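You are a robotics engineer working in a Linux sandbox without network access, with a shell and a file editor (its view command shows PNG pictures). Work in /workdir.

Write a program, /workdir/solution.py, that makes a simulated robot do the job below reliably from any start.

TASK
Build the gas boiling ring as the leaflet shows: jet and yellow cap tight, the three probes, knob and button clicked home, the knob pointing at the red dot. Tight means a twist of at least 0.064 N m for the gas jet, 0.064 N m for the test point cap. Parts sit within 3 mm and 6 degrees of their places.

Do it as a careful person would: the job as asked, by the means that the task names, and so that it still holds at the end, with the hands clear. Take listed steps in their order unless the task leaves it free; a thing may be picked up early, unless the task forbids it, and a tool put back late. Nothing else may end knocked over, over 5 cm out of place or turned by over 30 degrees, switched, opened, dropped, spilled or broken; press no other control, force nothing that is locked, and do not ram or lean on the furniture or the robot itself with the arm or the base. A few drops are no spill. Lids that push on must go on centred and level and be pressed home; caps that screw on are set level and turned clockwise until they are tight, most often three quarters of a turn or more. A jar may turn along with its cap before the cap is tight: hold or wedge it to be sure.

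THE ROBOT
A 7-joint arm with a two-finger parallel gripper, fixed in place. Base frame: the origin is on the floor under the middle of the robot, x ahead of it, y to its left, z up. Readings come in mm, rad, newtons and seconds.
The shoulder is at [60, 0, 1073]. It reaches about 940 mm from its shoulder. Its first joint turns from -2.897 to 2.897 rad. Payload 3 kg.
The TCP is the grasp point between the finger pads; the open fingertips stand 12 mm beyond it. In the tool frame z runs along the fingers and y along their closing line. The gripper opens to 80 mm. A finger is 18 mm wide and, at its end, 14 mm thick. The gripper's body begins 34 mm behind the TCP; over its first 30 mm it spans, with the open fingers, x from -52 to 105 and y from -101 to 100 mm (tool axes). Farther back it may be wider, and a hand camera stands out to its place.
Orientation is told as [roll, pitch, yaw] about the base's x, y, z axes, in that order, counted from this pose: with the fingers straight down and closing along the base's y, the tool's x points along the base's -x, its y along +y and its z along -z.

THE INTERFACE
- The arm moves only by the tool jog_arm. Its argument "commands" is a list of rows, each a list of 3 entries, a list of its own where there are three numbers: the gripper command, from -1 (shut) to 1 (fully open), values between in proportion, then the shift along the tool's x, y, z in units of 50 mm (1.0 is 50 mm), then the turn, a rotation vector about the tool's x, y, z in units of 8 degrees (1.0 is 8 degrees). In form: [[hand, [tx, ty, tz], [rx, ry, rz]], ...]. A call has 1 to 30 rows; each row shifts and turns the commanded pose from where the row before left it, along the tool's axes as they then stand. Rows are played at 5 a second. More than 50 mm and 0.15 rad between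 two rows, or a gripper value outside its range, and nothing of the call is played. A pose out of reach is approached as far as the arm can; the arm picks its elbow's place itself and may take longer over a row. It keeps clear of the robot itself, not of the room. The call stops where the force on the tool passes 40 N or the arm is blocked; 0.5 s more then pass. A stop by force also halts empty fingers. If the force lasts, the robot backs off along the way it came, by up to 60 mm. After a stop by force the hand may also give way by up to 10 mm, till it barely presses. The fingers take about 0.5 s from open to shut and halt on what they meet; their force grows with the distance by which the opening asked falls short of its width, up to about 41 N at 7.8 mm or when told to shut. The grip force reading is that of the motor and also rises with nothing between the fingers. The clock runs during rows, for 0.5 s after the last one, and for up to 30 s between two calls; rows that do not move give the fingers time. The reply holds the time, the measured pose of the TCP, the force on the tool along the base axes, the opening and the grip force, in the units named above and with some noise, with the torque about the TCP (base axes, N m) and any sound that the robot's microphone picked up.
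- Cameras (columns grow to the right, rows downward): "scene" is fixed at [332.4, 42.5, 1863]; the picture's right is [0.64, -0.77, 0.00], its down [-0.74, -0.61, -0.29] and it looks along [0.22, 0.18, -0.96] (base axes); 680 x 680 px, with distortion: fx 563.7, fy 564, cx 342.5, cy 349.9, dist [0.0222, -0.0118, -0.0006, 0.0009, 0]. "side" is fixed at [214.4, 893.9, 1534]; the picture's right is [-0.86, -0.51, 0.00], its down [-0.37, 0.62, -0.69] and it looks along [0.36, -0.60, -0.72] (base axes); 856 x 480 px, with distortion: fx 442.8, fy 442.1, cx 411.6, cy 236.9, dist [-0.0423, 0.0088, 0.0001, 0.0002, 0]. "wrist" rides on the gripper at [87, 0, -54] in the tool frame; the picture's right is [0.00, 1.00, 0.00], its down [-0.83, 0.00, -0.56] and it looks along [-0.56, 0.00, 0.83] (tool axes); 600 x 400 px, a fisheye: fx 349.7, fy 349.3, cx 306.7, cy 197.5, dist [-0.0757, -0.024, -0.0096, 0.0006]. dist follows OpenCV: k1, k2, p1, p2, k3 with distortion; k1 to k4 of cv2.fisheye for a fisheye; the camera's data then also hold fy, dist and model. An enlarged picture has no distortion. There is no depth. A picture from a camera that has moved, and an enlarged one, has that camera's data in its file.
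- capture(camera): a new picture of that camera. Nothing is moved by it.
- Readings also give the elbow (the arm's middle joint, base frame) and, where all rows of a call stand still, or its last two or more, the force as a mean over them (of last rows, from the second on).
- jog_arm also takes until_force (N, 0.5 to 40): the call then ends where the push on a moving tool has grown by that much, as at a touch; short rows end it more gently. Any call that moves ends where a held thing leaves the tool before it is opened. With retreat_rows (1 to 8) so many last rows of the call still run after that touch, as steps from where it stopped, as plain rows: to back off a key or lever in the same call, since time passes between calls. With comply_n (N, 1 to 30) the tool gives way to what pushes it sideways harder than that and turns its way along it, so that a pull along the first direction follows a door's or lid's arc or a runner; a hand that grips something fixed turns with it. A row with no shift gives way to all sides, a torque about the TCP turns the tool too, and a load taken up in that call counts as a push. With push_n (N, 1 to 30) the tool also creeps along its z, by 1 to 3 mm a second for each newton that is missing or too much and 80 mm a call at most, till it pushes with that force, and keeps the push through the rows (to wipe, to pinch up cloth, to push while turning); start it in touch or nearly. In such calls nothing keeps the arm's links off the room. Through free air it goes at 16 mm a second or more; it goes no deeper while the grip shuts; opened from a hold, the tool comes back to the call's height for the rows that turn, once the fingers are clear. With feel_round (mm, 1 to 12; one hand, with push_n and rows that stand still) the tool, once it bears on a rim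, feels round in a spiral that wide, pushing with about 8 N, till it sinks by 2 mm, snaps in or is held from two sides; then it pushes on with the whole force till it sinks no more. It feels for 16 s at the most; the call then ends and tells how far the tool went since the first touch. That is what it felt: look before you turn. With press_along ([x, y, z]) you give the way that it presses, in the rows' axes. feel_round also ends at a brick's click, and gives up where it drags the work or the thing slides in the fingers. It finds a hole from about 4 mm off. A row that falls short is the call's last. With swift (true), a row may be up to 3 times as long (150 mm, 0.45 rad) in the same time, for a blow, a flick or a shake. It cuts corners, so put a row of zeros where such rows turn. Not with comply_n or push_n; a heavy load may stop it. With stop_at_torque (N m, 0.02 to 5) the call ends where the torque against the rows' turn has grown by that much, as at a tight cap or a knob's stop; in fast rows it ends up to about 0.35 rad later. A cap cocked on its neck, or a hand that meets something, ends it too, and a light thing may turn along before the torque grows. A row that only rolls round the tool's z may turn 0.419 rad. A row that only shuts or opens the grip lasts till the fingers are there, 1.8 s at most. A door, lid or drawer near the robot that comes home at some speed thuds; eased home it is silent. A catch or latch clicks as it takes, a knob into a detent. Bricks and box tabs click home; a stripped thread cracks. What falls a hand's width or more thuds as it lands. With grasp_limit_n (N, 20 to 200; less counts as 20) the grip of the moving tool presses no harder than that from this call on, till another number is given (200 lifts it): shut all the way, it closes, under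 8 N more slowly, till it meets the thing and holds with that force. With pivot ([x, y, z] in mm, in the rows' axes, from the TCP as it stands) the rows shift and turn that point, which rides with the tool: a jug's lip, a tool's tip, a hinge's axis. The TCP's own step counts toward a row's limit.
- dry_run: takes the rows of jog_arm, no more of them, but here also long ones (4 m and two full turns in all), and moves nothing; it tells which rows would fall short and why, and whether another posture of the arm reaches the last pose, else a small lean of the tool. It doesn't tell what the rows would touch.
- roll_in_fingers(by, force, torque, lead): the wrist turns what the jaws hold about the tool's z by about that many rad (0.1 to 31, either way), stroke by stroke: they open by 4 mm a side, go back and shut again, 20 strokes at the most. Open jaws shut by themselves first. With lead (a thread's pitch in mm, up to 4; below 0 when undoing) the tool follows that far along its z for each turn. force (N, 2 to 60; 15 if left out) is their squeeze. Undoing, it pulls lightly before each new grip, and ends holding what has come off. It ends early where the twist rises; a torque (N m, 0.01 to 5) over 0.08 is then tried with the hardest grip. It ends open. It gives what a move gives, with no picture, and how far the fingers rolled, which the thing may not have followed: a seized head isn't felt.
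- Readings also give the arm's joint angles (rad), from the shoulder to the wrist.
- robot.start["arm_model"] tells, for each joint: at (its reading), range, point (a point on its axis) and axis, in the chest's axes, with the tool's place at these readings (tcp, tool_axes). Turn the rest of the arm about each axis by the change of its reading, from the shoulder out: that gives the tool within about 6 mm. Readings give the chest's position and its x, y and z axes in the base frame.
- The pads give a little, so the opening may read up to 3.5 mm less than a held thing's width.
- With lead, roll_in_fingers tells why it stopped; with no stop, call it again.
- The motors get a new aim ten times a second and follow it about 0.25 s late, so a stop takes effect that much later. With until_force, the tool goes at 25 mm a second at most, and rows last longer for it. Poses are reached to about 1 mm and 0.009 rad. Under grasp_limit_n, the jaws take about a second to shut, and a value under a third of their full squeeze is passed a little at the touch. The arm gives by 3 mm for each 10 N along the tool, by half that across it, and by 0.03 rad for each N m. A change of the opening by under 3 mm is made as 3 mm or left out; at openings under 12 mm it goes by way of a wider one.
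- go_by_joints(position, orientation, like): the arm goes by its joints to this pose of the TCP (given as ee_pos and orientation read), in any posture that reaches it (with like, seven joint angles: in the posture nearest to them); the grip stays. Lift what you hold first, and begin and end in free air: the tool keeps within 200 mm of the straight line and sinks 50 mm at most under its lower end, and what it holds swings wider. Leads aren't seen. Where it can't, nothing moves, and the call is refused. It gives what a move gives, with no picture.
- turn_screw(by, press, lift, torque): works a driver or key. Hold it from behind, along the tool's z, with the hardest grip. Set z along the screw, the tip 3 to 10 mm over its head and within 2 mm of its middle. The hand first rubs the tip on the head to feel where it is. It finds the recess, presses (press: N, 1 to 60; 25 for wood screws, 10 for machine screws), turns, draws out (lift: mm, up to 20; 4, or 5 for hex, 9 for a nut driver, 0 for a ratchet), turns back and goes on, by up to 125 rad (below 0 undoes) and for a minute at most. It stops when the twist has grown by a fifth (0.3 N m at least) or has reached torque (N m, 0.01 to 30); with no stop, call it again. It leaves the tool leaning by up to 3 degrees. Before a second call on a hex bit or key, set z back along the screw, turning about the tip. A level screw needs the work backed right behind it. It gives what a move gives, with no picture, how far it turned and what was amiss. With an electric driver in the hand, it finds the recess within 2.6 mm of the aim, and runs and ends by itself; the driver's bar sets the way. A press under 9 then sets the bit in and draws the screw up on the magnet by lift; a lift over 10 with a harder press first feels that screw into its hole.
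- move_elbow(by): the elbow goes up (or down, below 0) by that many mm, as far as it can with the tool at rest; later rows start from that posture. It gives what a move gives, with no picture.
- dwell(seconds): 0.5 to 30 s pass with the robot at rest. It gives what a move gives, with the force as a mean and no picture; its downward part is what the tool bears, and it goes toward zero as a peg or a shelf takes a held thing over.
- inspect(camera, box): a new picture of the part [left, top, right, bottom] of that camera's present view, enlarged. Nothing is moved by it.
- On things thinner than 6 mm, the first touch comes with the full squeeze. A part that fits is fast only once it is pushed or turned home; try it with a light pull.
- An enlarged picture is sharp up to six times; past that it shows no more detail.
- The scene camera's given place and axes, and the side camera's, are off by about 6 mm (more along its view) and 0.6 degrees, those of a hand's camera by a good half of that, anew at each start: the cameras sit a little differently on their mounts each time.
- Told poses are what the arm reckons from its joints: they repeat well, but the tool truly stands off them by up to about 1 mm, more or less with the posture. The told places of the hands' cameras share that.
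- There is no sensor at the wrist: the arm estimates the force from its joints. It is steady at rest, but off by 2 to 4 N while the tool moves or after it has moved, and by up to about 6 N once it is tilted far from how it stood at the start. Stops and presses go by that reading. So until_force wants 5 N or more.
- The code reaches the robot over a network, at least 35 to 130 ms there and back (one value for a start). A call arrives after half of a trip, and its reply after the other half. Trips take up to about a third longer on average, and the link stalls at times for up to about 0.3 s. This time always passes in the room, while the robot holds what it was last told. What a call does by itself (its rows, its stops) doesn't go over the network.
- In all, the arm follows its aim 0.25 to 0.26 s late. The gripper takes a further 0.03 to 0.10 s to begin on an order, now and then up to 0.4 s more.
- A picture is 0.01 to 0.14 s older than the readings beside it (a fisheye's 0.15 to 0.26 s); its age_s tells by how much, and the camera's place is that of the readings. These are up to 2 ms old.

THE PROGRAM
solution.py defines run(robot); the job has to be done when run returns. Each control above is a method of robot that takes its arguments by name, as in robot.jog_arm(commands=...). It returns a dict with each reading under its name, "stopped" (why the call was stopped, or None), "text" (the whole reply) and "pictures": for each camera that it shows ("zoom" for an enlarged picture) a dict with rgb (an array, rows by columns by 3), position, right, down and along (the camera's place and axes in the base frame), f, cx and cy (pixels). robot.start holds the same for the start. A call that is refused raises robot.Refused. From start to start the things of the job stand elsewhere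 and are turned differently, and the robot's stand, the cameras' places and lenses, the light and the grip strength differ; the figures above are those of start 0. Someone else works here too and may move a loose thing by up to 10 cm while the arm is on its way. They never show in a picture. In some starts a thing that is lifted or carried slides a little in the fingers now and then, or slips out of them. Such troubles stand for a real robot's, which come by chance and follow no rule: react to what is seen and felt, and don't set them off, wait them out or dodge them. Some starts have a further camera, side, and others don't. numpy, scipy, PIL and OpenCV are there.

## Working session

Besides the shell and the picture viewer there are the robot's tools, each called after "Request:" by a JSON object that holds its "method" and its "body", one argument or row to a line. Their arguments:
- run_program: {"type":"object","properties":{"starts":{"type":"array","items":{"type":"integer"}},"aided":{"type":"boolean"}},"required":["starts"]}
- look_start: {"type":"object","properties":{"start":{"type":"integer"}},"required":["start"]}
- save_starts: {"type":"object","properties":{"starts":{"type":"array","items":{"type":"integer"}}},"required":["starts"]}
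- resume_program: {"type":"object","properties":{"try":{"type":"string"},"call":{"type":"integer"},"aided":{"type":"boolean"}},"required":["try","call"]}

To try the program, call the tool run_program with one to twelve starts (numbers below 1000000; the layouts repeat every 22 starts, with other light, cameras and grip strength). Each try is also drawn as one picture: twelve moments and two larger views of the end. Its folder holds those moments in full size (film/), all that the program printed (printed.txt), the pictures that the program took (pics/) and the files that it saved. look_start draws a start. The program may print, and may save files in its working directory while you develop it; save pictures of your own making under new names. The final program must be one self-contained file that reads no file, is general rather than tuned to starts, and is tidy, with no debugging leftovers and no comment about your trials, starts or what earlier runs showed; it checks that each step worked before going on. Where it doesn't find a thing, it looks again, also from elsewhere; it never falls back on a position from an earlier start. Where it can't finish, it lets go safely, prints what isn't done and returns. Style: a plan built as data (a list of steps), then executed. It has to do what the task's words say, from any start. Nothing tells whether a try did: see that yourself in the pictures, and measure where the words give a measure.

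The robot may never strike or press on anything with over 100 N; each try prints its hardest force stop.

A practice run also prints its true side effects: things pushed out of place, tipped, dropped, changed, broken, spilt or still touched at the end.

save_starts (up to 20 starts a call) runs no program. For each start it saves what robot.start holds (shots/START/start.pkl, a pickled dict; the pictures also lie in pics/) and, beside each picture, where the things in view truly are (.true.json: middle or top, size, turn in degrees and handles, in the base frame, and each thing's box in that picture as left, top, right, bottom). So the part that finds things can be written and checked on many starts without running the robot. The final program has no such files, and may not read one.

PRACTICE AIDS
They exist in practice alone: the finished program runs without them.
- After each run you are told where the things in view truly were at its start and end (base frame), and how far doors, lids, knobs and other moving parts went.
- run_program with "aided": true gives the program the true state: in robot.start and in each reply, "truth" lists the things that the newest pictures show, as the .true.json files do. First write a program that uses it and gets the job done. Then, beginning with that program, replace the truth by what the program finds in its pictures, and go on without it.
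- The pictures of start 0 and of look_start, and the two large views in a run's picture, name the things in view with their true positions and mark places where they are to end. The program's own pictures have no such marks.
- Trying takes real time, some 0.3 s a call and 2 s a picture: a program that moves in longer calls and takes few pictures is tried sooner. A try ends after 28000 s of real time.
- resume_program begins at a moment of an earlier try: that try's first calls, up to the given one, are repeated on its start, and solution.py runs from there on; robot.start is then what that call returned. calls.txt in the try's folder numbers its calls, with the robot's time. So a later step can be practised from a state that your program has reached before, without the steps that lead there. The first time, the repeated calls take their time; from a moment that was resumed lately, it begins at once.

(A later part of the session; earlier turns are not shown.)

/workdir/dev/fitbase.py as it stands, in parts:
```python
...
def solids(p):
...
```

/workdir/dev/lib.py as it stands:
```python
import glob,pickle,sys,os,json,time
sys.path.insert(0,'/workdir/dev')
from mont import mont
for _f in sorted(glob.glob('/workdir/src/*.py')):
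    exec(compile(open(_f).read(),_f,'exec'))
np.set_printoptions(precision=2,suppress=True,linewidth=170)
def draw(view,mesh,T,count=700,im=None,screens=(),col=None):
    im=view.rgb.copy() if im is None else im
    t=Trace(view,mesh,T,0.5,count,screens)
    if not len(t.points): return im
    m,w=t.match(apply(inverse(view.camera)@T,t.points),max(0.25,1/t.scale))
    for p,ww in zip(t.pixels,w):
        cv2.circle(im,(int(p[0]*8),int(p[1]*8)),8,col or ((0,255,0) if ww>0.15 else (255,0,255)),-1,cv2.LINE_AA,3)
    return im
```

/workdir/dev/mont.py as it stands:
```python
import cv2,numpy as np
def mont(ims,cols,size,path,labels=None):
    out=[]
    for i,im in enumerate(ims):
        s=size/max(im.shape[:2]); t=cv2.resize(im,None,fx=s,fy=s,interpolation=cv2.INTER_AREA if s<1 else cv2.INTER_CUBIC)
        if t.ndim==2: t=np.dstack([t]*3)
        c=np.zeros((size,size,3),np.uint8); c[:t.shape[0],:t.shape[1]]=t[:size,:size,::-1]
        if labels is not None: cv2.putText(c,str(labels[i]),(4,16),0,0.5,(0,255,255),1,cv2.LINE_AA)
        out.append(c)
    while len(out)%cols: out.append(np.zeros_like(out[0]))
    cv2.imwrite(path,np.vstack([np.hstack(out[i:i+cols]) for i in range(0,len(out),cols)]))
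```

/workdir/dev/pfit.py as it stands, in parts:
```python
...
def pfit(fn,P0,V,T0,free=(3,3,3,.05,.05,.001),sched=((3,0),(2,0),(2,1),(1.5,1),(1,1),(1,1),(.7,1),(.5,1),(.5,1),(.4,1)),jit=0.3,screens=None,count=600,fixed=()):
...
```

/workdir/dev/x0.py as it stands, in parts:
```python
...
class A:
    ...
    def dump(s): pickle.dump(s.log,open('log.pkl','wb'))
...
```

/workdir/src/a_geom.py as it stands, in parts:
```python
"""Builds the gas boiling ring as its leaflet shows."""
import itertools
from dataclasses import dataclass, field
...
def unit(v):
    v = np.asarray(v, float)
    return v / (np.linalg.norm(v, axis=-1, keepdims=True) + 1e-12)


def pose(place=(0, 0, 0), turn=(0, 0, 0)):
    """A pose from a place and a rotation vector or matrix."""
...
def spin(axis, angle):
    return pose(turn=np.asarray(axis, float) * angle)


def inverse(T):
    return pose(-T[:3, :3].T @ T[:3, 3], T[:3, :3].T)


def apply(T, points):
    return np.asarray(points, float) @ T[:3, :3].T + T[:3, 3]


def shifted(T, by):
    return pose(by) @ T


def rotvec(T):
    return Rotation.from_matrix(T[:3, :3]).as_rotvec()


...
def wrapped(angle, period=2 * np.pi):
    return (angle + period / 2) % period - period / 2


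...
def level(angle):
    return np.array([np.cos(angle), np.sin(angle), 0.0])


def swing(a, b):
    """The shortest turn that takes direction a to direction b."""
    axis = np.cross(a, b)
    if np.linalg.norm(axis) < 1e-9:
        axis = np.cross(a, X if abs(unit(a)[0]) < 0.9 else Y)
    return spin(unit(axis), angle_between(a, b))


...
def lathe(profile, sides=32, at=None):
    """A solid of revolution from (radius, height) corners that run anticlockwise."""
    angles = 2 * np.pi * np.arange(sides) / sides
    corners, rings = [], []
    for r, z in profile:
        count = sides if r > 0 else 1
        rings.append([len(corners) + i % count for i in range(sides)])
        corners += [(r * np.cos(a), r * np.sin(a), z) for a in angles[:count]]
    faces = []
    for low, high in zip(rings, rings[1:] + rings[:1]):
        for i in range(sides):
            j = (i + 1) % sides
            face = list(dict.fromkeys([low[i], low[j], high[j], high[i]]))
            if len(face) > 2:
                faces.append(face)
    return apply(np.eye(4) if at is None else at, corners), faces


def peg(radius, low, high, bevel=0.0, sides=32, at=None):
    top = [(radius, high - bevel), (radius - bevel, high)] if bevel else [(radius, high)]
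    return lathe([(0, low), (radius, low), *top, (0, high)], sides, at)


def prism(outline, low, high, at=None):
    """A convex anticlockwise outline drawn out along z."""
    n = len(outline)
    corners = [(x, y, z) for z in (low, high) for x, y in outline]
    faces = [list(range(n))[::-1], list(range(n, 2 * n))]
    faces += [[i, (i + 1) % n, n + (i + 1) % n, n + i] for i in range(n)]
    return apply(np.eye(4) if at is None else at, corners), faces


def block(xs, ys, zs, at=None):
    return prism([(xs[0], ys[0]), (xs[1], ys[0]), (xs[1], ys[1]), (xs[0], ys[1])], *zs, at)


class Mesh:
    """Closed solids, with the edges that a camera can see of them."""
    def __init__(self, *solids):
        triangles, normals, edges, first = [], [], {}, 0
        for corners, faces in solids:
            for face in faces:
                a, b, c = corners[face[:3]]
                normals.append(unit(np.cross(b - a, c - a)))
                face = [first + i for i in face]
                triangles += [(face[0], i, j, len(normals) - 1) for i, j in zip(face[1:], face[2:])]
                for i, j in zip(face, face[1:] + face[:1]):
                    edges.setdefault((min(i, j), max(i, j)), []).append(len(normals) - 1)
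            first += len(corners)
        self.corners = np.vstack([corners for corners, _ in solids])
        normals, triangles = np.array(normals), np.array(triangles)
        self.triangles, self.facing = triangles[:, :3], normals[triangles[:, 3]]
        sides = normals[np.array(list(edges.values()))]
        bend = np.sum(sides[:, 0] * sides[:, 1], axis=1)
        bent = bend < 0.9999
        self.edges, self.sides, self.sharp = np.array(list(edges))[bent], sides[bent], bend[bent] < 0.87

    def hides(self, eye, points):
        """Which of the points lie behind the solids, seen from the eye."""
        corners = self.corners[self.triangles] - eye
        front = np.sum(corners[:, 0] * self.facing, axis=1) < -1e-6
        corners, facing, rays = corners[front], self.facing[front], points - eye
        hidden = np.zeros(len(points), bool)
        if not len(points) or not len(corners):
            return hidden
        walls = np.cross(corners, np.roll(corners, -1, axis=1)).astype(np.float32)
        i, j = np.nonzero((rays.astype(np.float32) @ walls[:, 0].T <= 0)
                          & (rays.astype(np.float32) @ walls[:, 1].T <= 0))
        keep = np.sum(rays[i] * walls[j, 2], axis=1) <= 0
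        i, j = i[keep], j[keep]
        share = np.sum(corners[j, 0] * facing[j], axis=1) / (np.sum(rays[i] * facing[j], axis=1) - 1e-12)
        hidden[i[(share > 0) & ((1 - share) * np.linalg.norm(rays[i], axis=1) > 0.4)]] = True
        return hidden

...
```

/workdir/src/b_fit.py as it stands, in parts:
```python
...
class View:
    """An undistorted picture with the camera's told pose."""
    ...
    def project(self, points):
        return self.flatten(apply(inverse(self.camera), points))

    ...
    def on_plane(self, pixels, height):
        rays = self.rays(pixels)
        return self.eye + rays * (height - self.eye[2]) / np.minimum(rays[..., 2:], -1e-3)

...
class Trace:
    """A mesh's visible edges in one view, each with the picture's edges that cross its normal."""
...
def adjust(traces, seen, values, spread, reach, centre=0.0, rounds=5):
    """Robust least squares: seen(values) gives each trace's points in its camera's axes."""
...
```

View /workdir/v/a.png

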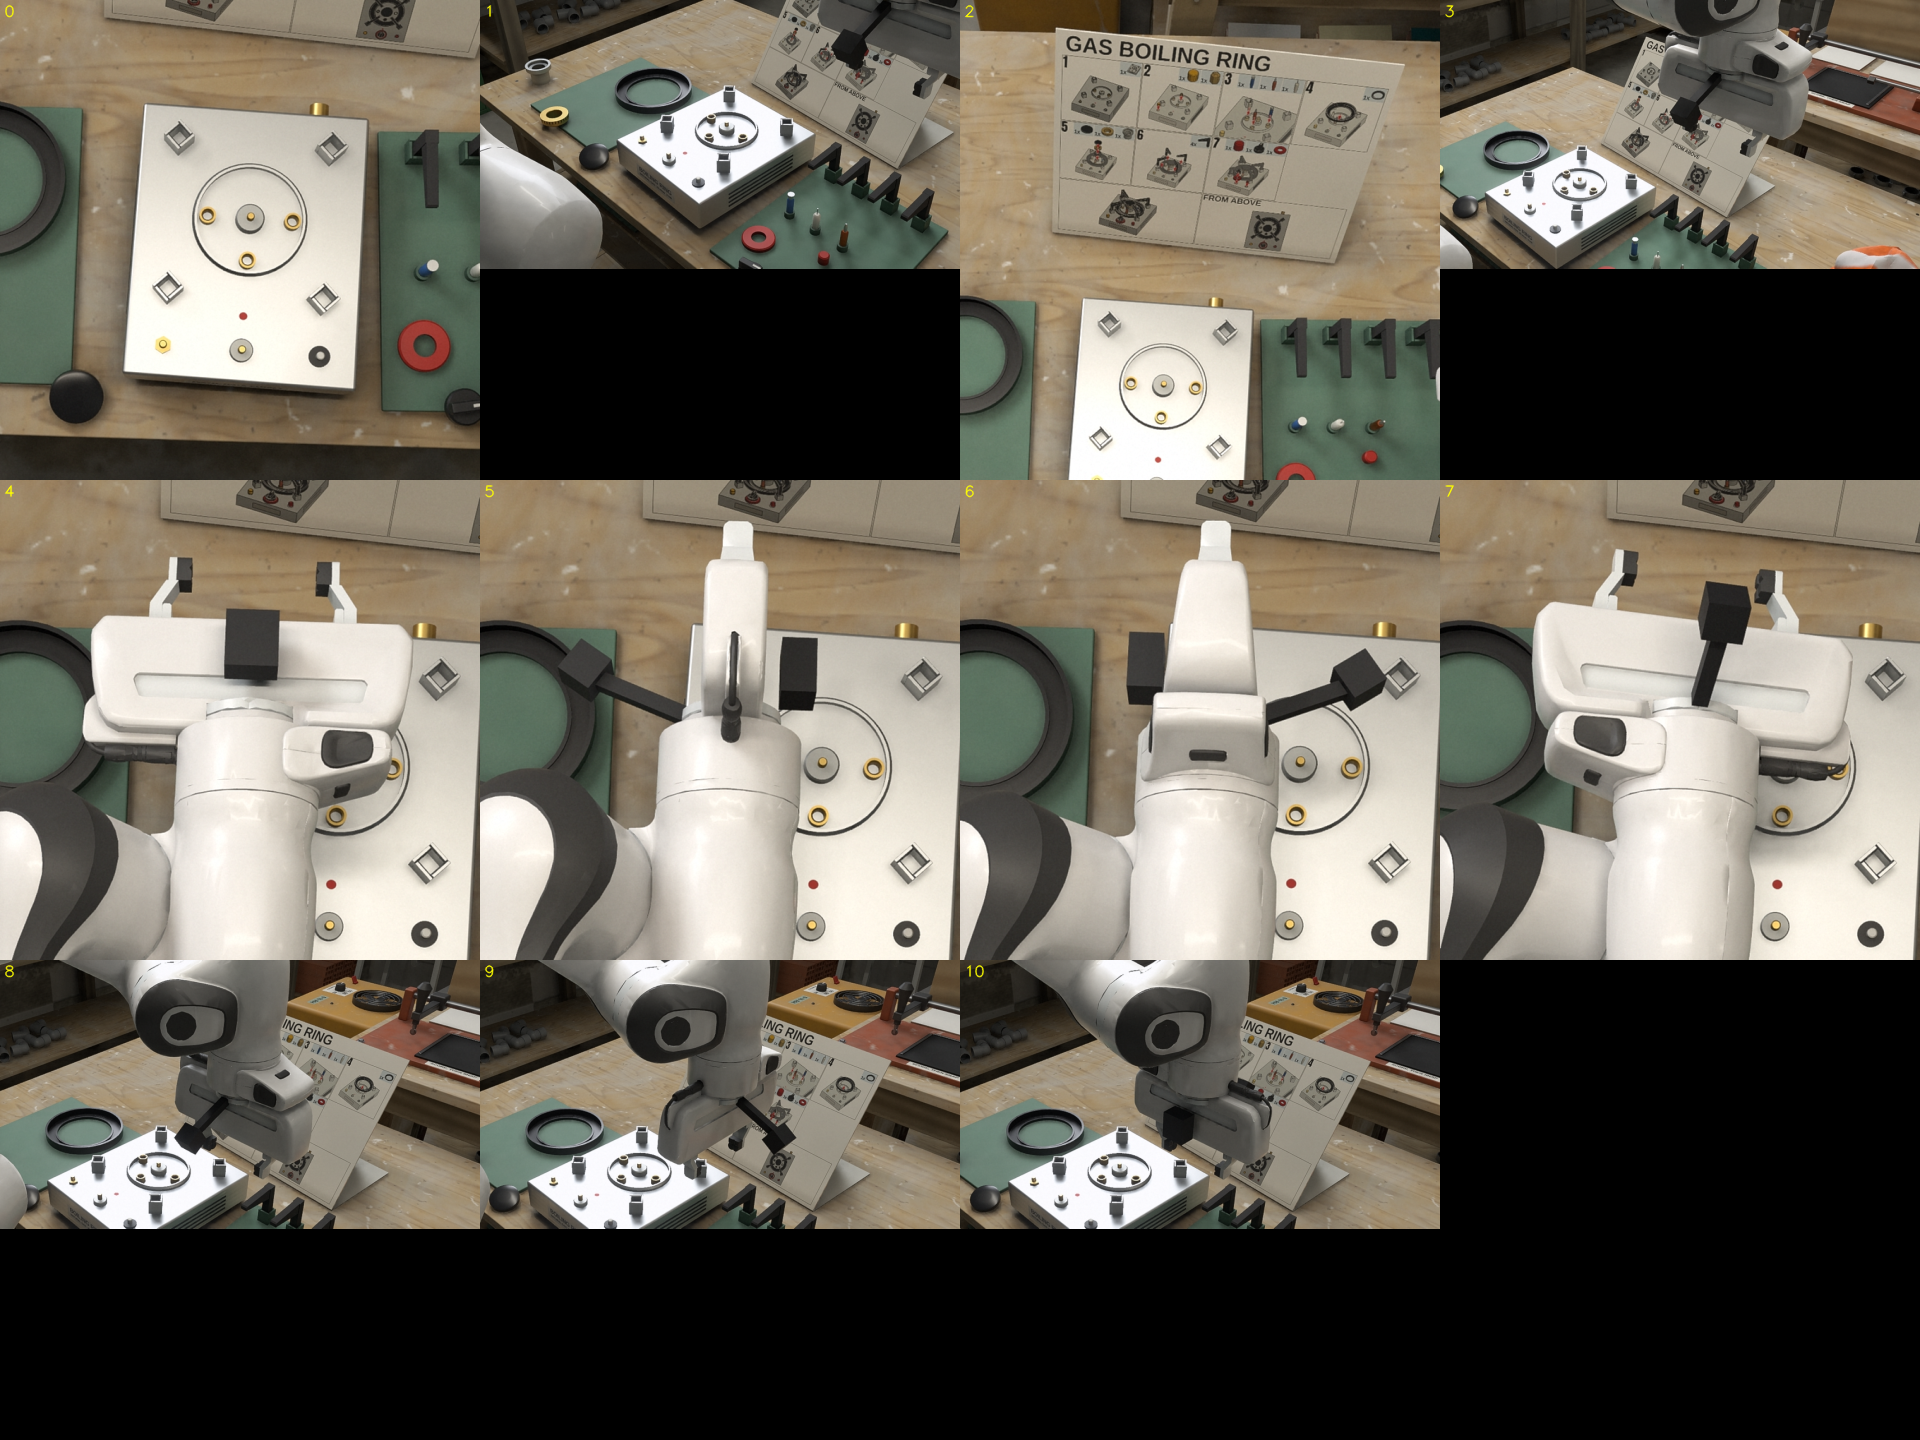

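```bash
cd /workdir; cat dev/fitbase.py | head -40; cat dev/fitfing.py | head -30; python -c "
import pickle
T,M,p=pickle.load(open('dev/base3.pkl','rb')); print(dict(p))" 2>&1 | tail -1
```

```text
from lib import *
L=pickle.load(open('runs/005_start3/log.pkl','rb'))[:20]+pickle.load(open('runs/007_start3/log.pkl','rb'))[8:]
P0=dict(w=119,yf=-167,yb=121,eb=2,rp=44,pr=8.5,pi=4.8,pc=1.2,ph=12,wo=60,wi=55.5,wh=7,wb=1.8,wc=2,br=15,bh=12.5,sr=4,sh=21,rs=112,so=11.3,si=7.8,sc=1.2,sz=26,dy=-101,dr=3.8,ky=-137,kr=12,kh=8.4,ksr=4,ksh=18,kb=0.5,tx=80,hr=9,hh=4.5,tr=4,th=13.5,qr=11,qh=3.5,qsr=4,qsh=11.5,bb=1,sb=0.9)
def solids(p):
    g=type('g',(),p); at=lambda x,y,a=0:pose((x,y,0),(0,0,a))
    S=[lathe([(g.wi,0),(g.wo,0),(g.wo,g.wh-g.wc),(g.wo-g.wb,g.wh),(g.wi,g.wh)],48),peg(g.br,0,g.bh,g.bb),peg(g.sr,g.bh,g.sh,g.sb,16)]
    for x,y in((-1,0),(1,0),(0,-1)): S.append(lathe([(g.pi,0),(g.pr,0),(g.pr,g.ph),(g.pi+g.pc,g.ph),(g.pi,g.ph-g.pc)],24,at(x*g.rp,y*g.rp)))
    for k in range(4):
        a=np.pi/4+k*np.pi/2; r2=2**.5
        S.append(lathe([(g.si*r2,0),(g.so*r2,0),(g.so*r2,g.sz),((g.si+g.sc)*r2,g.sz),(g.si*r2,g.sz-2)],4,at(g.rs*np.cos(a),g.rs*np.sin(a))))
    S+=[peg(g.dr,-1,0.3,0,24,at(0,g.dy)),peg(g.kr,0,g.kh,g.bb,32,at(0,g.ky)),peg(g.ksr,g.kh,g.ksh,g.kb,16,at(0,g.ky)),
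        peg(g.hr,0,g.hh,0,6,at(-g.tx,g.ky,np.pi/6)),peg(g.tr,g.hh,g.th,g.sb,16,at(-g.tx,g.ky)),peg(g.qr,0,g.qh,0,32,at(g.tx,g.ky)),peg(g.qsr,g.qh,g.qsh,g.kb,16,at(g.tx,g.ky))]
    S.append(block((-g.w,g.w),(g.yf,g.yb),(-60,-g.eb)))
    return S
if __name__=='__main__':
    V=[View(l['pic']) for l in L]
    keys=list(P0); p=dict(P0); mesh=Mesh(*solids(p))
    T0=pose((563.2,181.75,809),(0,0,np.radians(-92.4)))
    v=np.zeros(12); v[6:]=[0,-2,-1,.006,-.002,-.003]
    def unpack(v): return T0@pose(v[:3],v[3:6]),pose(v[6:9],v[9:12])
    for reach,dims in((2,0),(2,0),(1.5,1),(1.5,1),(1,1),(1,1),(0.7,1),(0.7,1),(0.7,1),(0.5,1),(0.5,1)):
        T,M=unpack(v)
        for w in V: w.camera=w.told@M
        tr=[Trace(w,mesh,T,reach,700) for w in V]
        def seen(x):
            T,M=unpack(x)
            if dims: mesh.corners=np.vstack([c for c,_ in solids(dict(zip(keys,x[12:])))])
            return [apply(inverse(t.view.told@M)@T,mesh.along(t.edges,t.share)[0]) for t in tr]
        x=np.r_[v,[p[k] for k in keys] if dims else []]
        sp=[10,10,10,.01,.01,.05,3,3,3,.008,.008,.008]+([0.3 if k in('pc','sc','kb','bb','sb','eb') else 1.5 for k in keys] if dims else [])
        x=adjust(tr,seen,x,sp,reach,np.r_[np.zeros(12),x[12:]])
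        v=x[:12]
        if dims: p=dict(zip(keys,x[12:])); mesh=Mesh(*solids(p))
        print(reach,v[:3],np.degrees(v[3:6]),v[6:9],np.degrees(v[9:]))
    print({k:round(float(x),2) for k,x in p.items()}); T,M=unpack(v); print(T)
    pickle.dump((T,M,p),open('dev/base3.pkl','wb'))
    for w in V: w.camera=w.told@M
    # per-station residual pose
    st={}
    for w,l in zip(V,L): st.setdefault(tuple(np.round(l['p']/3)),[]).append(w)
from lib import *
from pfit import G
L=pickle.load(open('runs/007_start3/log.pkl','rb'))[:4]
_,M,_=pickle.load(open('dev/base3.pkl','rb'))
def hexa(low,high):
    c=np.array(list(low)+list(high),float); n=len(low)
    return c,prism([(0,0)]*n,0,1)[1]
def finger(g,w,s):
    at=spin(Z,0 if s>0 else np.pi)@pose((0,w/2,0))
    A=at@spin(X,np.pi/2)  # outline (x,z), drawn along -y
    pad=prism([(-g.a,g.z0),(g.a,g.z0),(g.a,g.z1),(g.c,g.z2),(-g.c,g.z2),(-g.a,g.z1)],-g.t,-g.y0,A)
    back=prism([(-g.a,g.z0),(g.a,g.z0),(g.a,g.z1),(g.c,g.z2),(-g.c,g.z2),(-g.a,g.z1)],-g.t2,-g.t,A)
    c,f=hexa([(-g.b2,g.i2,g.z3),(g.b2,g.i2,g.z3),(g.b2,g.o2,g.z3),(-g.b2,g.o2,g.z3)],[(-g.b1,g.i1,g.z4),(g.b1,g.i1,g.z4),(g.b1,g.o1,g.z4),(-g.b1,g.o1,g.z4)])
    return [pad,back,(apply(at,c),f)]
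P0=dict(a=9,z0=-8,z1=7,c=5,z2=12,t=9,y0=0,t2=14,b1=9,b2=10,i1=9,o1=17,z4=-8,i2=18,o2=26,z3=-28)
V=[View(l['pic'],M) for l in L]; W=[float(l['name'][1:]) for l in L]; T=[pose(l['p'],l['R']) for l in L]
keys=list(P0); p=G(P0); v=np.zeros(3)
mk=lambda p,w:finger(p,w,1)+finger(p,w,-1)
for reach in (2,2,1.5,1,1,.7,.5,.5,.3):
    ms=[Mesh(*mk(p,w)) for w in W]
    tr=[Trace(V[i],ms[i],T[i]@pose(v),reach,700) for i in range(4)]
    def seen(x):
        out=[]
        for i,t in enumerate(tr):
            ms[i].corners=np.vstack([c for c,_ in mk(G(zip(keys,x[3:])),W[i])]); out.append(apply(inverse(t.view.camera)@T[i]@pose(x[:3]),ms[i].along(t.edges,t.share)[0]))
        return out
    x=np.r_[v,[p[k] for k in keys]]; x=adjust(tr,seen,x,[0.1,.5,.001]+[1]*len(keys),reach,np.r_[0,0,0,x[3:]]); v=x[:3]; p=G(zip(keys,x[3:]))
print(v,{k:round(float(x),2) for k,x in p.items()})
ims=[]
for i in (0,2,3):
{'w': np.float64(118.90521839362067), 'yf': np.float64(-167.1415564078738), 'yb': np.float64(119.01764478992582), 'eb': np.float64(1.8322908456122948), 'rp': np.float64(44.02192850493229), 'pr': np.float64(8.488305312825934), 'pi': np.float64(4.961496518078283), 'pc': np.float64(1.4032868854757732), 'ph': np.float64(11.929643421022432), 'wo': np.float64(60.0059645245749), 'wi': np.float64(54.85692421924273), 'wh': np.float64(7.904374875537969), 'wb': np.float64(2.3949037240981617), 'wc': np.float64(3.903240332716923), 'br': np.float64(14.9174561640361), 'bh': np.float64(12.192657529776918), 'sr': np.float64(3.804923922464217), 'sh': np.float64(20.772267340372533), 'rs': np.float64(112.04577656209257), 'so': np.float64(11.323573148840453), 'si': np.float64(7.418232086043144), 'sc': np.float64(1.2580868907154086), 'sz': np.float64(25.870461162726286), 'dy': np.float64(-101.05599257165362),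 'dr': np.float64(3.8291096007308854), 'ky': np.float64(-137.03592135015566), 'kr': np.float64(12.083784843568829), 'kh': np.float64(8.437155683579295), 'ksr': np.float64(3.9425303807579697), 'ksh': np.float64(17.780174715297893), 'kb': np.float64(-0.06404334611256646), 'tx': np.float64(79.99595933693796), 'hr': np.float64(9.016374380640068), 'hh': np.float64(4.7690605112064075), 'tr': np.float64(3.866421642163222), 'th': np.float64(13.752161239984547), 'qr': np.float64(10.857531380429089), 'qh': np.float64(3.7636342389206874), 'qsr': np.float64(4.0333895419325945), 'qsh': np.float64(11.639726492307059), 'bb': np.float64(1.1821340398968665), 'sb': np.float64(0.8840747903229876)}
```

```bash
cd /workdir; cat > dev/fithand.py <<'EOF'
from pfit import *
from fitbase import solids
from scipy.optimize import least_squares
T,M,p=pickle.load(open('dev/base3.pkl','rb'))
L=pickle.load(open('runs/011_start3/log.pkl','rb'))
mesh=Mesh(*solids(p))
mounts=[]
for i in (0,1):
    V=View(L[i]['pic']); x=np.zeros(6)
    for reach in (20,12,8,5,3,2,1.5,1):
        V.camera=V.told@pose(x[:3],x[3:])
        tr=[Trace(V,mesh,T,reach,700)]
        x=adjust(tr,lambda x:[apply(inverse(V.told@pose(x[:3],x[3:]))@T,tr[0].points)],x,[6,6,10,.01,.01,.01],reach)
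    print(x[:3],np.degrees(x[3:])); mounts.append(pose(x[:3],x[3:]))
cam=[0,1,0,1,0,0,0,0,1,1,1]
V=[View(l['pic'],mounts[c]) for l,c in zip(L,cam)]
# leaflet corners, clicked in the montage (480 px tiles)
s=600/480
print([v.size for v in V])
px=np.array([[1056-960,28],[1404-960,64],[1335-960,262],[1052-960,232]])*s
lo=V[2].on_plane(px[2:],740); print('foot',lo,np.linalg.norm(lo[0]-lo[1]))
e=unit(lo[0]-lo[1]); n=np.cross(Z,e)
def res(x):
    up=Z*np.cos(x[1])+n*np.sin(x[1])
    return (V[2].project(np.array([lo[1]+up*x[0],lo[0]+up*x[0]]))-px[:2]).ravel()
r=least_squares(res,[300,0.4]); print(r.x,np.degrees(r.x[1]),r.fun)
T0=pose(lo.mean(0),np.c_[e,n,Z])
fn=lambda g:[block((-g.w,g.w),(0,2),(0,g.h),spin(X,-g.l/100))]
ims,TL=pfit(fn,dict(w=np.linalg.norm(lo[0]-lo[1])/2,h=r.x[0],l=r.x[1]*100),[V[2],V[3],V[8],V[9],V[10]],T0,(5,5,.1,.0001,.0001,.02),((5,0),(4,1),(3,1),(3,1),(2,1),(2,1),(2,1)))
def taper(a,b):
    c=[(x,y,z) for (xs,ys,z) in (a,b) for x,y in ((xs[0],ys[0]),(xs[1],ys[0]),(xs[1],ys[1]),(xs[0],ys[1]))]
    return np.array(c,float),block((0,1),(0,1),(0,1))[1]
cam_at=pose((87,0,-54))@spin(Y,-np.radians(34))
hand=Mesh(taper(((-31,31),(-104,101),-98),((-18,18),(-101,100),-35)),block((-53,-29),(-18,18),(-92,-42)),block((-15,15),(-15,15),(-31,0),cam_at),
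  peg(46,-200,-98),block((-36,36),(0,95),(-150,-112)),taper(((30,55),(-6,6),-112),((85,110),(-6,6),-70)))
out=[ims[0],ims[1]]
for i in range(4,11):
    out.append(draw(V[i],hand,pose(L[i]['p'],L[i]['R']),900,col=(255,0,0)))
mont(out[:6],3,600,'v/a.png')
pickle.dump(mounts,open('dev/mounts3.pkl','wb'))
EOF
python dev/fithand.py
```

```text
[ 2.96 -4.5  -2.91] [-0.57 -0.52 -0.01]
[-3.7   2.76 -0.53] [ 0.12  0.2  -0.21]
[array([680, 680]), array([856, 479]), array([680, 680]), array([856, 479]), array([680, 680]), array([680, 680]), array([680, 680]), array([680, 680]), array([856, 479]), array([856, 479]), array([856, 479])]
foot [[819.58  -9.68 740.  ]
 [850.97 364.5  740.  ]] 375.4993539189387
[283.61   0.42] 24.203849764887437 [-9.46 -0.45 -5.92 -1.28]
{'w': 186.85, 'h': 282.01, 'l': 43.67} 
    at [832.23 174.62 740.  ] axis [0. 0. 1.]
```

View /workdir/v/a.png

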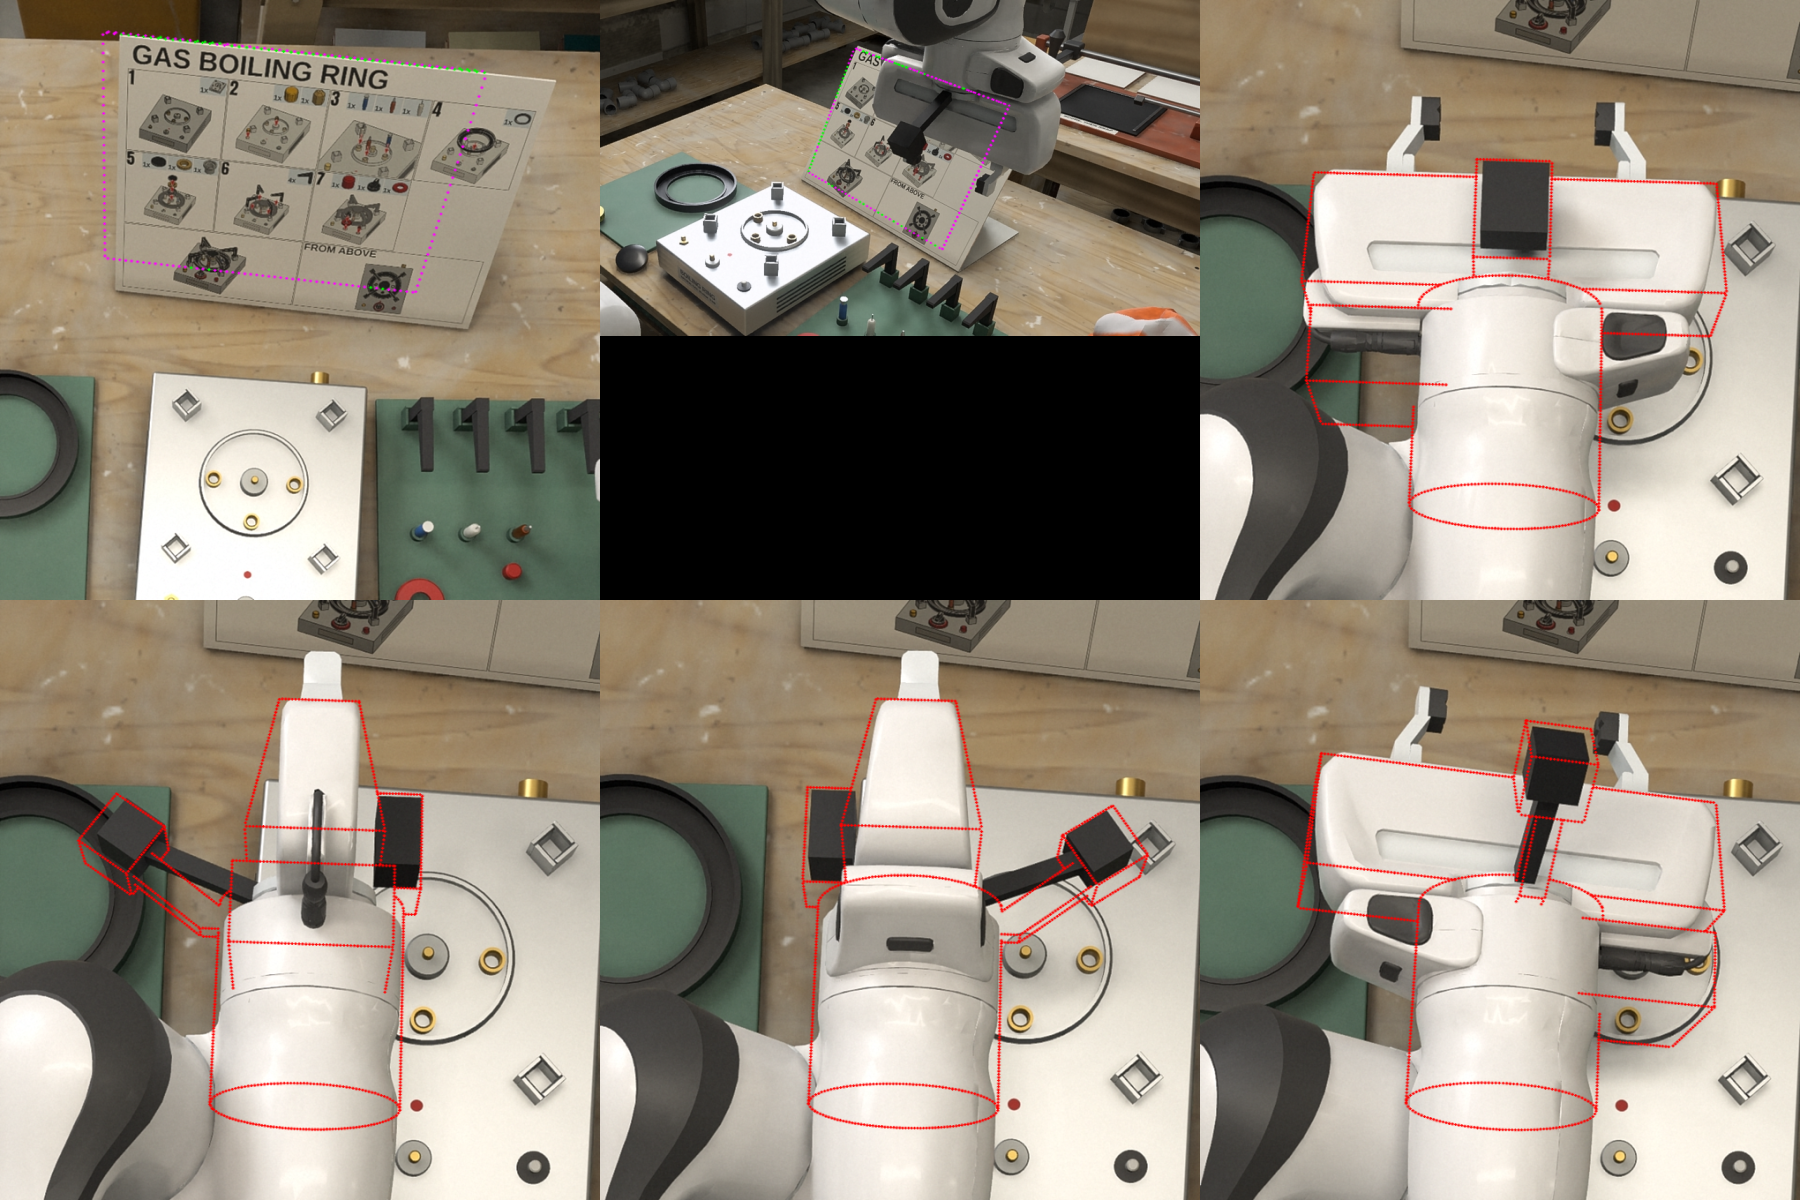

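```bash
cd /workdir; sed -i 's#s=600/480#s=680/480#' dev/fithand.py; sed -i 's#mont(out\[:6\],3,600#mont(ims[:1]+ims[2:4],3,600#' dev/fithand.py; python dev/fithand.py
```

```text
[ 2.96 -4.5  -2.91] [-0.57 -0.52 -0.01]
[-3.7   2.76 -0.53] [ 0.12  0.2  -0.21]
[array([680, 680]), array([856, 479]), array([680, 680]), array([856, 479]), array([680, 680]), array([680, 680]), array([680, 680]), array([680, 680]), array([856, 479]), array([856, 479]), array([856, 479])]
foot [[773.52 -74.88 740.  ]
 [808.55 346.63 740.  ]] 422.962779908894
[299.4    0.55] 31.41751189520816 [-0.81  0.76 -0.22 -0.87]
{'w': 211.7, 'h': 299.53, 'l': 54.65} 
    at [791.7  136.04 740.01] axis [0. 0. 1.]
```

View /workdir/v/a.png

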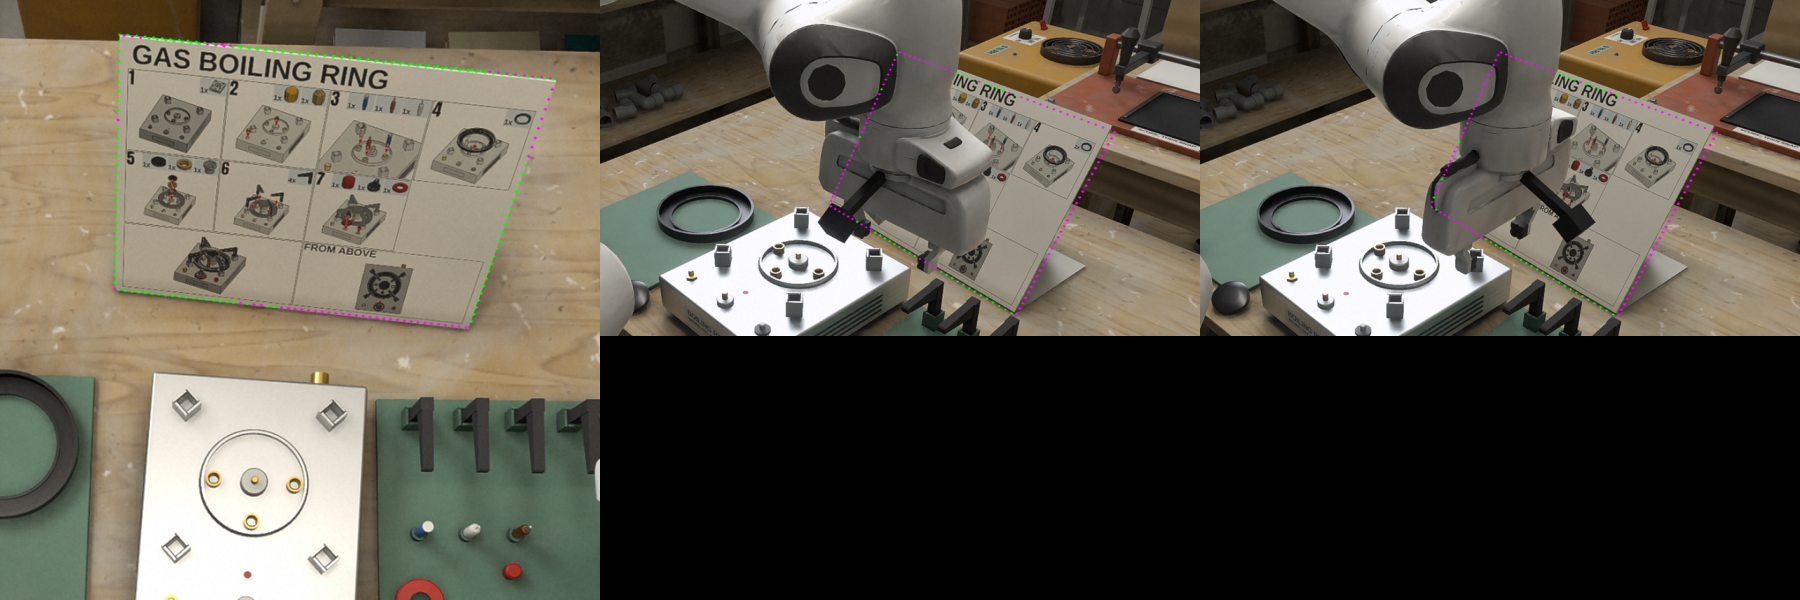

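```bash
cd /workdir
python - <<'EOF'
import re
p='src/a_geom.py'; s=open(p).read()
s=s.replace('''def apply(T, points):
    return np.asarray(points, float) @ T[:3, :3].T + T[:3, 3]
''','''def apply(T, points):
    """The points as placed by a pose, or by each of a stack of poses."""
    place = T[:3, 3] if T.ndim == 2 else T[:, None, :3, 3]
    return np.asarray(points, float) @ np.swapaxes(T[..., :3, :3], -1, -2) + place
''')
s=s.replace('''def rotvec(T):''','''def raised(T, by):
    return shifted(T, by * Z)


def dot(a, b):
    return np.sum(a * b, axis=-1)


def ramp(value, low, high):
    """0 at low, 1 at high, in proportion between them."""
    return np.clip((value - low) / (high - low), 0, 1)


def circle(count):
    return 2 * np.pi * np.arange(count) / count


def rotvec(T):''')
s=s.replace("    angles = 2 * np.pi * np.arange(sides) / sides\n","    angles = circle(sides)\n")
s=s.replace('''def prism(outline, low, high, at=None):
    """A convex anticlockwise outline drawn out along z."""
    n = len(outline)
    corners = [(x, y, z) for z in (low, high) for x, y in outline]
''','''def prism(outline, low, high, at=None, top=None):
    """A convex anticlockwise outline drawn out along z, to another at the top if one is given."""
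    n = len(outline)
    corners = [(x, y, low) for x, y in outline] + [(x, y, high) for x, y in top or outline]
''')
s=s.replace('''def block(xs, ys, zs, at=None):
    return prism([(xs[0], ys[0]), (xs[1], ys[0]), (xs[1], ys[1]), (xs[0], ys[1])], *zs, at)
''','''def oblong(xs, ys):
    return [(xs[0], ys[0]), (xs[1], ys[0]), (xs[1], ys[1]), (xs[0], ys[1])]


def block(xs, ys, zs, at=None):
    return prism(oblong(xs, ys), *zs, at)
''')
s=s.replace('''    def hides(self, eye, points):''','''        low, high = self.corners.min(axis=0), self.corners.max(axis=0)
        self.middle, self.size = (low + high) / 2, float(np.max(high - low))
        self._skins = {}

    def skin(self, spacing):
        """Points strewn evenly over the faces, and the faces' normals there."""
        if spacing not in self._skins:
            a, b, c = np.swapaxes(self.corners[self.triangles], 0, 1)
            ends = np.cumsum(np.linalg.norm(np.cross(b - a, c - a), axis=1) / 2)
            which = np.searchsorted(ends, np.arange(0, ends[-1], spacing ** 2))
            u, v = (np.arange(len(which))[:, None] * [0.7548777, 0.5698403] % 1).T[:, :, None]
            u, v = np.where(u + v > 1, 1 - u, u), np.where(u + v > 1, 1 - v, v)
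            self._skins[spacing] = a[which] + u * (b - a)[which] + v * (c - a)[which], self.facing[which]
        return self._skins[spacing]

    def cloud(self, spacing):
        """Points on the faces and all along the edges."""
        a, b = self.corners[self.edges[:, 0]], self.corners[self.edges[:, 1]]
        counts = np.ceil(np.linalg.norm(b - a, axis=1) / spacing).astype(int)
        along = [np.linspace(p, q, n + 1)[1:-1] for p, q, n in zip(a, b, counts)]
        return np.vstack([self.corners, self.skin(spacing)[0], *along])

    def hides(self, eye, points):''').replace("bend[bent] < 0.87\n\n        low","bend[bent] < 0.87\n        low")
open(p,'w').write(s)
EOF
cat > src/d_arm.py <<'EOF'


# ---------------------------------------------------------------- the arm

DOWN = pose(turn=np.diag([-1.0, 1.0, -1.0]))
UPPER_ARM, FOREARM, WRIST_ASIDE, WRIST_ALONG = 326.6, 392.8, 88.0, 207.0
ROW_MM, ROW_RAD = 50.0, np.radians(8)


class Hitch(Exception):
    """Something did not go as planned; the step may be tried again."""


class Posture:
    """How the arm stands, elbow up, for each of a stack of tool poses."""

    def __init__(self, shoulder, tools):
        x, y, z, place = np.moveaxis(tools[:, :3], -1, 0)
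        hub = place - WRIST_ALONG * z - shoulder
        hinge = np.cross(Z, unit(hub * [1, 1, 0]))
        for _ in range(12):
            aside = unit(np.cross(z, hinge))
            wrist = hub - WRIST_ASIDE * aside
            span, out = np.linalg.norm(wrist, axis=1), unit(wrist * [1, 1, 0])
            bend = np.arccos(np.clip((span ** 2 + FOREARM ** 2 - UPPER_ARM ** 2) / (2 * span * FOREARM), -1, 1))
            slope = (np.arcsin(wrist[:, 2] / span) - bend - 0.212)[:, None]
            fore, side = out * np.cos(slope) + Z * np.sin(slope), np.cross(Z, out)
            square = np.cross(fore, z)
            hinge = unit(0.15 * hinge + square * np.where(dot(square, side) < 0, -1, 1)[:, None])
        self.azimuth = np.arctan2(out[:, 1], out[:, 0])
        self.roll = wrapped(np.arctan2(dot(y, aside), -dot(x, aside)) + 0.785) - 0.785
        nod = np.arctan2(dot(square, hinge), dot(fore, z))
        twist = np.arccos(np.clip(dot(side, hinge), -1, 1))
        loads = np.array([ramp(span, 660, 717), ramp(span, 330, 225), ramp(np.abs(self.roll + 0.785), 2.2, 2.8),
                          ramp(nod, 0.5, -0.5), ramp(nod, 2.4, 3.05), ramp(twist, 0.9, 1.7)])
        self.strain = np.where(loads.max(axis=0) < 1, np.sum(loads ** 2, axis=0), np.inf)
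        joints = [wrist + across * hinge - back * fore for across in (-70, 0, 70) for back in (0, 110, 220)]
        self.joints = shoulder + np.stack(joints + [hub, (hub + wrist) / 2], axis=1)


class Arm:
    """The robot's controls, in terms of tool poses."""

    def __init__(self, robot):
        self.robot, self.reading, self.grip = robot, robot.start, 1.0
        self.shoulder = np.add(robot.start['chest position'], robot.start['arm_model']['point'][0])

    @property
    def tool(self):
        turn = Rotation.from_euler('xyz', self.reading['orientation']).as_matrix()
        return pose(self.reading['ee_pos'], turn) @ DOWN

    @property
    def opening(self):
        return self.reading['grip_width']

    def posture(self, tools):
        return Posture(self.shoulder, np.reshape(tools, (-1, 4, 4)))

    def call(self, control, **arguments):
        reply = getattr(self.robot, control)(**arguments)
        if 'ee_pos' in reply:
            self.reading = reply
        return reply

    def still(self, count):
        return [[self.grip, [0, 0, 0], [0, 0, 0]]] * count

    def rows(self, poses, step=40.0, turn=0.13):
        """The rows that lead from where the tool stands through the poses."""
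        rows, last = [], self.tool
        for target in poses:
            change = inverse(last) @ target
            shift, rotation = change[:3, 3], rotvec(change)
            count = int(max(np.linalg.norm(shift) / step, np.linalg.norm(rotation) / turn)) + 1
            for i in range(count):
                along = pose(turn=rotation * i / count)[:3, :3].T @ shift / count
                rows.append([self.grip, (along / ROW_MM).tolist(), (rotation / count / ROW_RAD).tolist()])
            last = target
        return rows

    def follow(self, poses, step=40.0, **options):
        """Moves through the poses; gives the reason if the move was stopped."""
        rows = self.rows(poses, step) + self.still(2)
        for first in range(0, len(rows), 30):
            stopped = self.call('jog_arm', commands=rows[first:first + 30], **options)['stopped']
            if stopped:
                return stopped
        return None

    def move(self, *poses, step=40.0):
        stopped = self.follow(poses, step)
        if stopped:
            raise Hitch(f'the arm was stopped: {stopped}')

    def set_jaws(self, opening, **options):
        self.grip = float(np.clip(opening / 40 - 1, -1, 1))
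        self.call('jog_arm', commands=self.still(3), **options)

    def between(self, start, end, count):
        """Poses on the way from one to another, turning the way that the wrist's last joint allows."""
        ends = self.posture([start, end])
        lean = rotvec(swing(start[:3, 2], end[:3, 2]))
        roll = rotvec(inverse(pose(turn=lean) @ start) @ end)[2]
        allowed = np.diff(ends.roll - ends.azimuth)[0]
        roll = allowed + wrapped(roll - allowed)
        poses = []
        for share in np.linspace(0, 1, count):
            T = pose(turn=lean * share) @ start @ spin(Z, roll * share)
            T[:3, 3] = start[:3, 3] + share * (end - start)[:3, 3]
            out = (T[:3, 3] - self.shoulder) * [1, 1, 0]
            if 0 < share < 1:
                T[:3, 3] += unit(out) * max(290 - np.linalg.norm(out), 0)
            poses.append(T)
        return np.array(poses)
EOF
cat > src/c_shapes.py <<'EOF'


# ---------------------------------------------------------------- the shapes of the hand and the things

def spot(x, y, z=0.0, turn=0.0):
    return pose((x, y, z), (0, 0, turn))


def finger(at):
    pad = [(-8.8, -5.5), (8.8, -5.5), (8.8, 9.7), (5.4, 11.7), (-5.4, 11.7), (-8.8, 9.7)]
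    flat = at @ spin(X, np.pi / 2)
    return [prism(pad, -9.4, 0, flat), prism(pad, -14.4, -9.4, flat),
            prism(oblong((-10.7, 10.7), (20.5, 25.6)), -27.5, -5.9, at, oblong((-9, 9), (8.2, 16))),
            block((-10.7, 10.7), (12, 26), (-36, -27.5), at)]


@functools.lru_cache(None)
def fingers(gap):
    return Mesh(*finger(spot(0, gap / 2)), *finger(spot(0, -gap / 2, 0, np.pi)))


@functools.lru_cache(None)
def finger_cloud(gap):
    return fingers(gap).cloud(3.0)


PALM = Mesh(prism(oblong((-31, 31), (-104, 102)), -98, -34, top=oblong((-18, 18), (-101, 100))),
            block((-53, -29), (-18, 18), (-92, -42)),
            block((-15, 15), (-15, 15), (-30, 0), pose((87, 0, -54), -0.59 * Y)),
            prism(oblong((30, 55), (-6, 6)), -108, -68, top=oblong((80, 105), (-6, 6))),
            block((-40, 40), (-96, 100), (-148, -100)), peg(47, -200, -98, sides=12)).cloud(9.0)
JOINT = 62 * np.array([[np.cos(a) * np.sin(b), np.sin(a) * np.sin(b), -np.cos(b)]
                       for a in circle(8) for b in (0.3, 0.9, 1.5)])

BENCH_HEIGHT, PLATE, MAT = 740.0, 70.7, 8.0
PROBE_SEATS = {'left': (-44, 0), 'front': (0, -44), 'right': (44, 0)}
CORNERS = [spot(*112 * level(a)[:2], 0, a) for a in np.pi / 4 + circle(4)]
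TEST_POINT, SPINDLE, STEM, RED_DOT = (-80, -137), (0, -137), (80, -137), (0, -101)

BASE = Mesh(
    block((-119, 119), (-167.1, 119), (-60, -1.8)),
    lathe([(54.9, 0), (60, 0), (60, 4), (57.6, 7.9), (54.9, 7.9)], 48),
    peg(15, 0, 12.1, 1.2), peg(3.85, 12.1, 20.8, 0.9, 16),
    *[lathe([(5, 0), (8.5, 0), (8.5, 12), (6.4, 12), (5, 10.6)], 24, spot(*at)) for at in PROBE_SEATS.values()],
    *[lathe([(10.5, 0), (16, 0), (16, 25.9), (12.3, 25.9), (10.5, 23.9)], 4, pose(at[:3, 3])) for at in CORNERS],
    peg(3.85, -1, 0.3, 0, 24, spot(*RED_DOT)),
    peg(12.05, 0, 8.45, 1.2, 32, spot(*SPINDLE)), peg(3.95, 8.45, 17.8, 0, 16, spot(*SPINDLE)),
    peg(9, 0, 4.8, 0, 6, spot(*TEST_POINT, 0, np.pi / 6)), peg(3.87, 4.8, 13.75, 0.9, 16, spot(*TEST_POINT)),
    peg(10.9, 0, 3.8, 0, 32, spot(*STEM)), peg(4, 3.8, 11.65, 0, 16, spot(*STEM)))
PLATE_TOP = Mesh(block((-120, 120), (-168, 120), (-2, 0)), block((60, 90), (120, 140), (-40, -20)))
LEAFLET = Mesh(block((-211, 211), (0, 2), (0, 299), spin(X, -0.54)))
PROBE_HOLDER = Mesh(peg(9, 0, 11.5, sides=12))
REST_HOLDER = Mesh(block((-12, 12), (-12, 12), (0, 22)))
EOF
sed -i 's/^import itertools/import functools\nimport itertools/' src/a_geom.py
python - <<'EOF'
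import sys;sys.path.insert(0,'dev')
from lib import *
print(len(PALM),len(finger_cloud(30)))
for i in range(0,22,4):
    s=pickle.load(open(f'shots/{i}/start.pkl','rb'))
    a=Arm(type('r',(),dict(start=s))); p=a.posture(a.tool); print(p.azimuth,p.roll,p.strain,s['joint angles'], p.joints[0,3], np.add(s['chest position'],s['arm_model']['point'][4]))
L=pickle.load(open('runs/005_start3/log.pkl','rb'))+pickle.load(open('runs/007_start3/log.pkl','rb'))+pickle.load(open('runs/008_start3/log.pkl','rb'))
for l in L[::5]:
    p=a.posture(pose(l['p'],l['R'])); print(p.azimuth,p.roll,p.strain,l['q'])
EOF
```

```text
2744 1586
[-0.55] [-0.55] [0.] [-0.375, -0.525, -0.166, 2.637, -0.098, 1.026, -0.468] [ 303.8  -148.83 1258.5 ] [ 300.4 -154.6 1258.5]
[-0.21] [-0.21] [0.] [0.166, -0.204, -0.367, 2.339, -0.087, 0.997, -0.148] [ 438.92  -82.54 1258.3 ] [ 437.5  -88.2 1258.1]
[1.45] [1.45] [0.] [1.333, -0.14, 0.115, 2.175, 0.017, 1.105, 1.44] [ 108.8   415.61 1298.7 ] [ 107.5  415.7 1298.9]
[1.1] [1.1] [0.] [1.089, -0.283, 0.01, 2.445, 0.003, 0.977, 1.098] [ 221.07  316.81 1253.96] [ 221.2  317.  1253.9]
[0.66] [0.66] [0.] [0.654, -0.26, 0.009, 2.513, 0.003, 0.887, 0.66] [ 334.77  214.6  1221.1 ] [ 334.6  214.5 1221. ]
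[0.48] [0.48] [0.02] [0.454, -0.679, 0.024, 2.719, 0.016, 1.1, 0.464] [ 278.27  113.41 1270.6 ] [ 277.6  114.6 1270.3]
[0.37] [0.07] [0.] [0.468, -0.237, -0.101, 2.52, -0.03, 0.857, 0.091]
[0.22] [-1.08] [0.] [0.489, -0.124, -0.267, 2.393, -0.044, 0.871, -1.051]
[0.21] [-1.99] [0.] [0.483, 0.082, -0.272, 2.154, 0.024, 0.911, -2.004]
[0.5] [1.2] [0.] [0.552, -0.099, -0.047, 2.372, -0.007, 0.866, 1.206]
[-0.55] [-0.] [0.15] [0.065, 0.056, -0.583, 2.709, 0.168, 0.138, -0.12]
[-0.48] [-1.8] [0.] [0.403, -0.005, -0.885, 2.553, 0.445, 0.597, -1.796]
[-0.27] [-0.01] [inf] [-1.351, -0.848, 1.415, 2.899, 1.478, 0.745, -0.955]
[-0.21] [-1.71] [0.] [-2.03, -1.112, 1.595, 2.182, 1.398, 1.445, -2.241]
[1.05] [0.] [0.] [0.716, 0.684, 0.382, 1.667, -0.398, 0.611, 0.236]
[0.33] [0.03] [0.] [0.473, -0.063, -0.145, 2.489, -0.012, 0.717, 0.038]Traceback (most recent call last):
  File "<stdin>", line 9, in <module>
KeyError: 'q'
```

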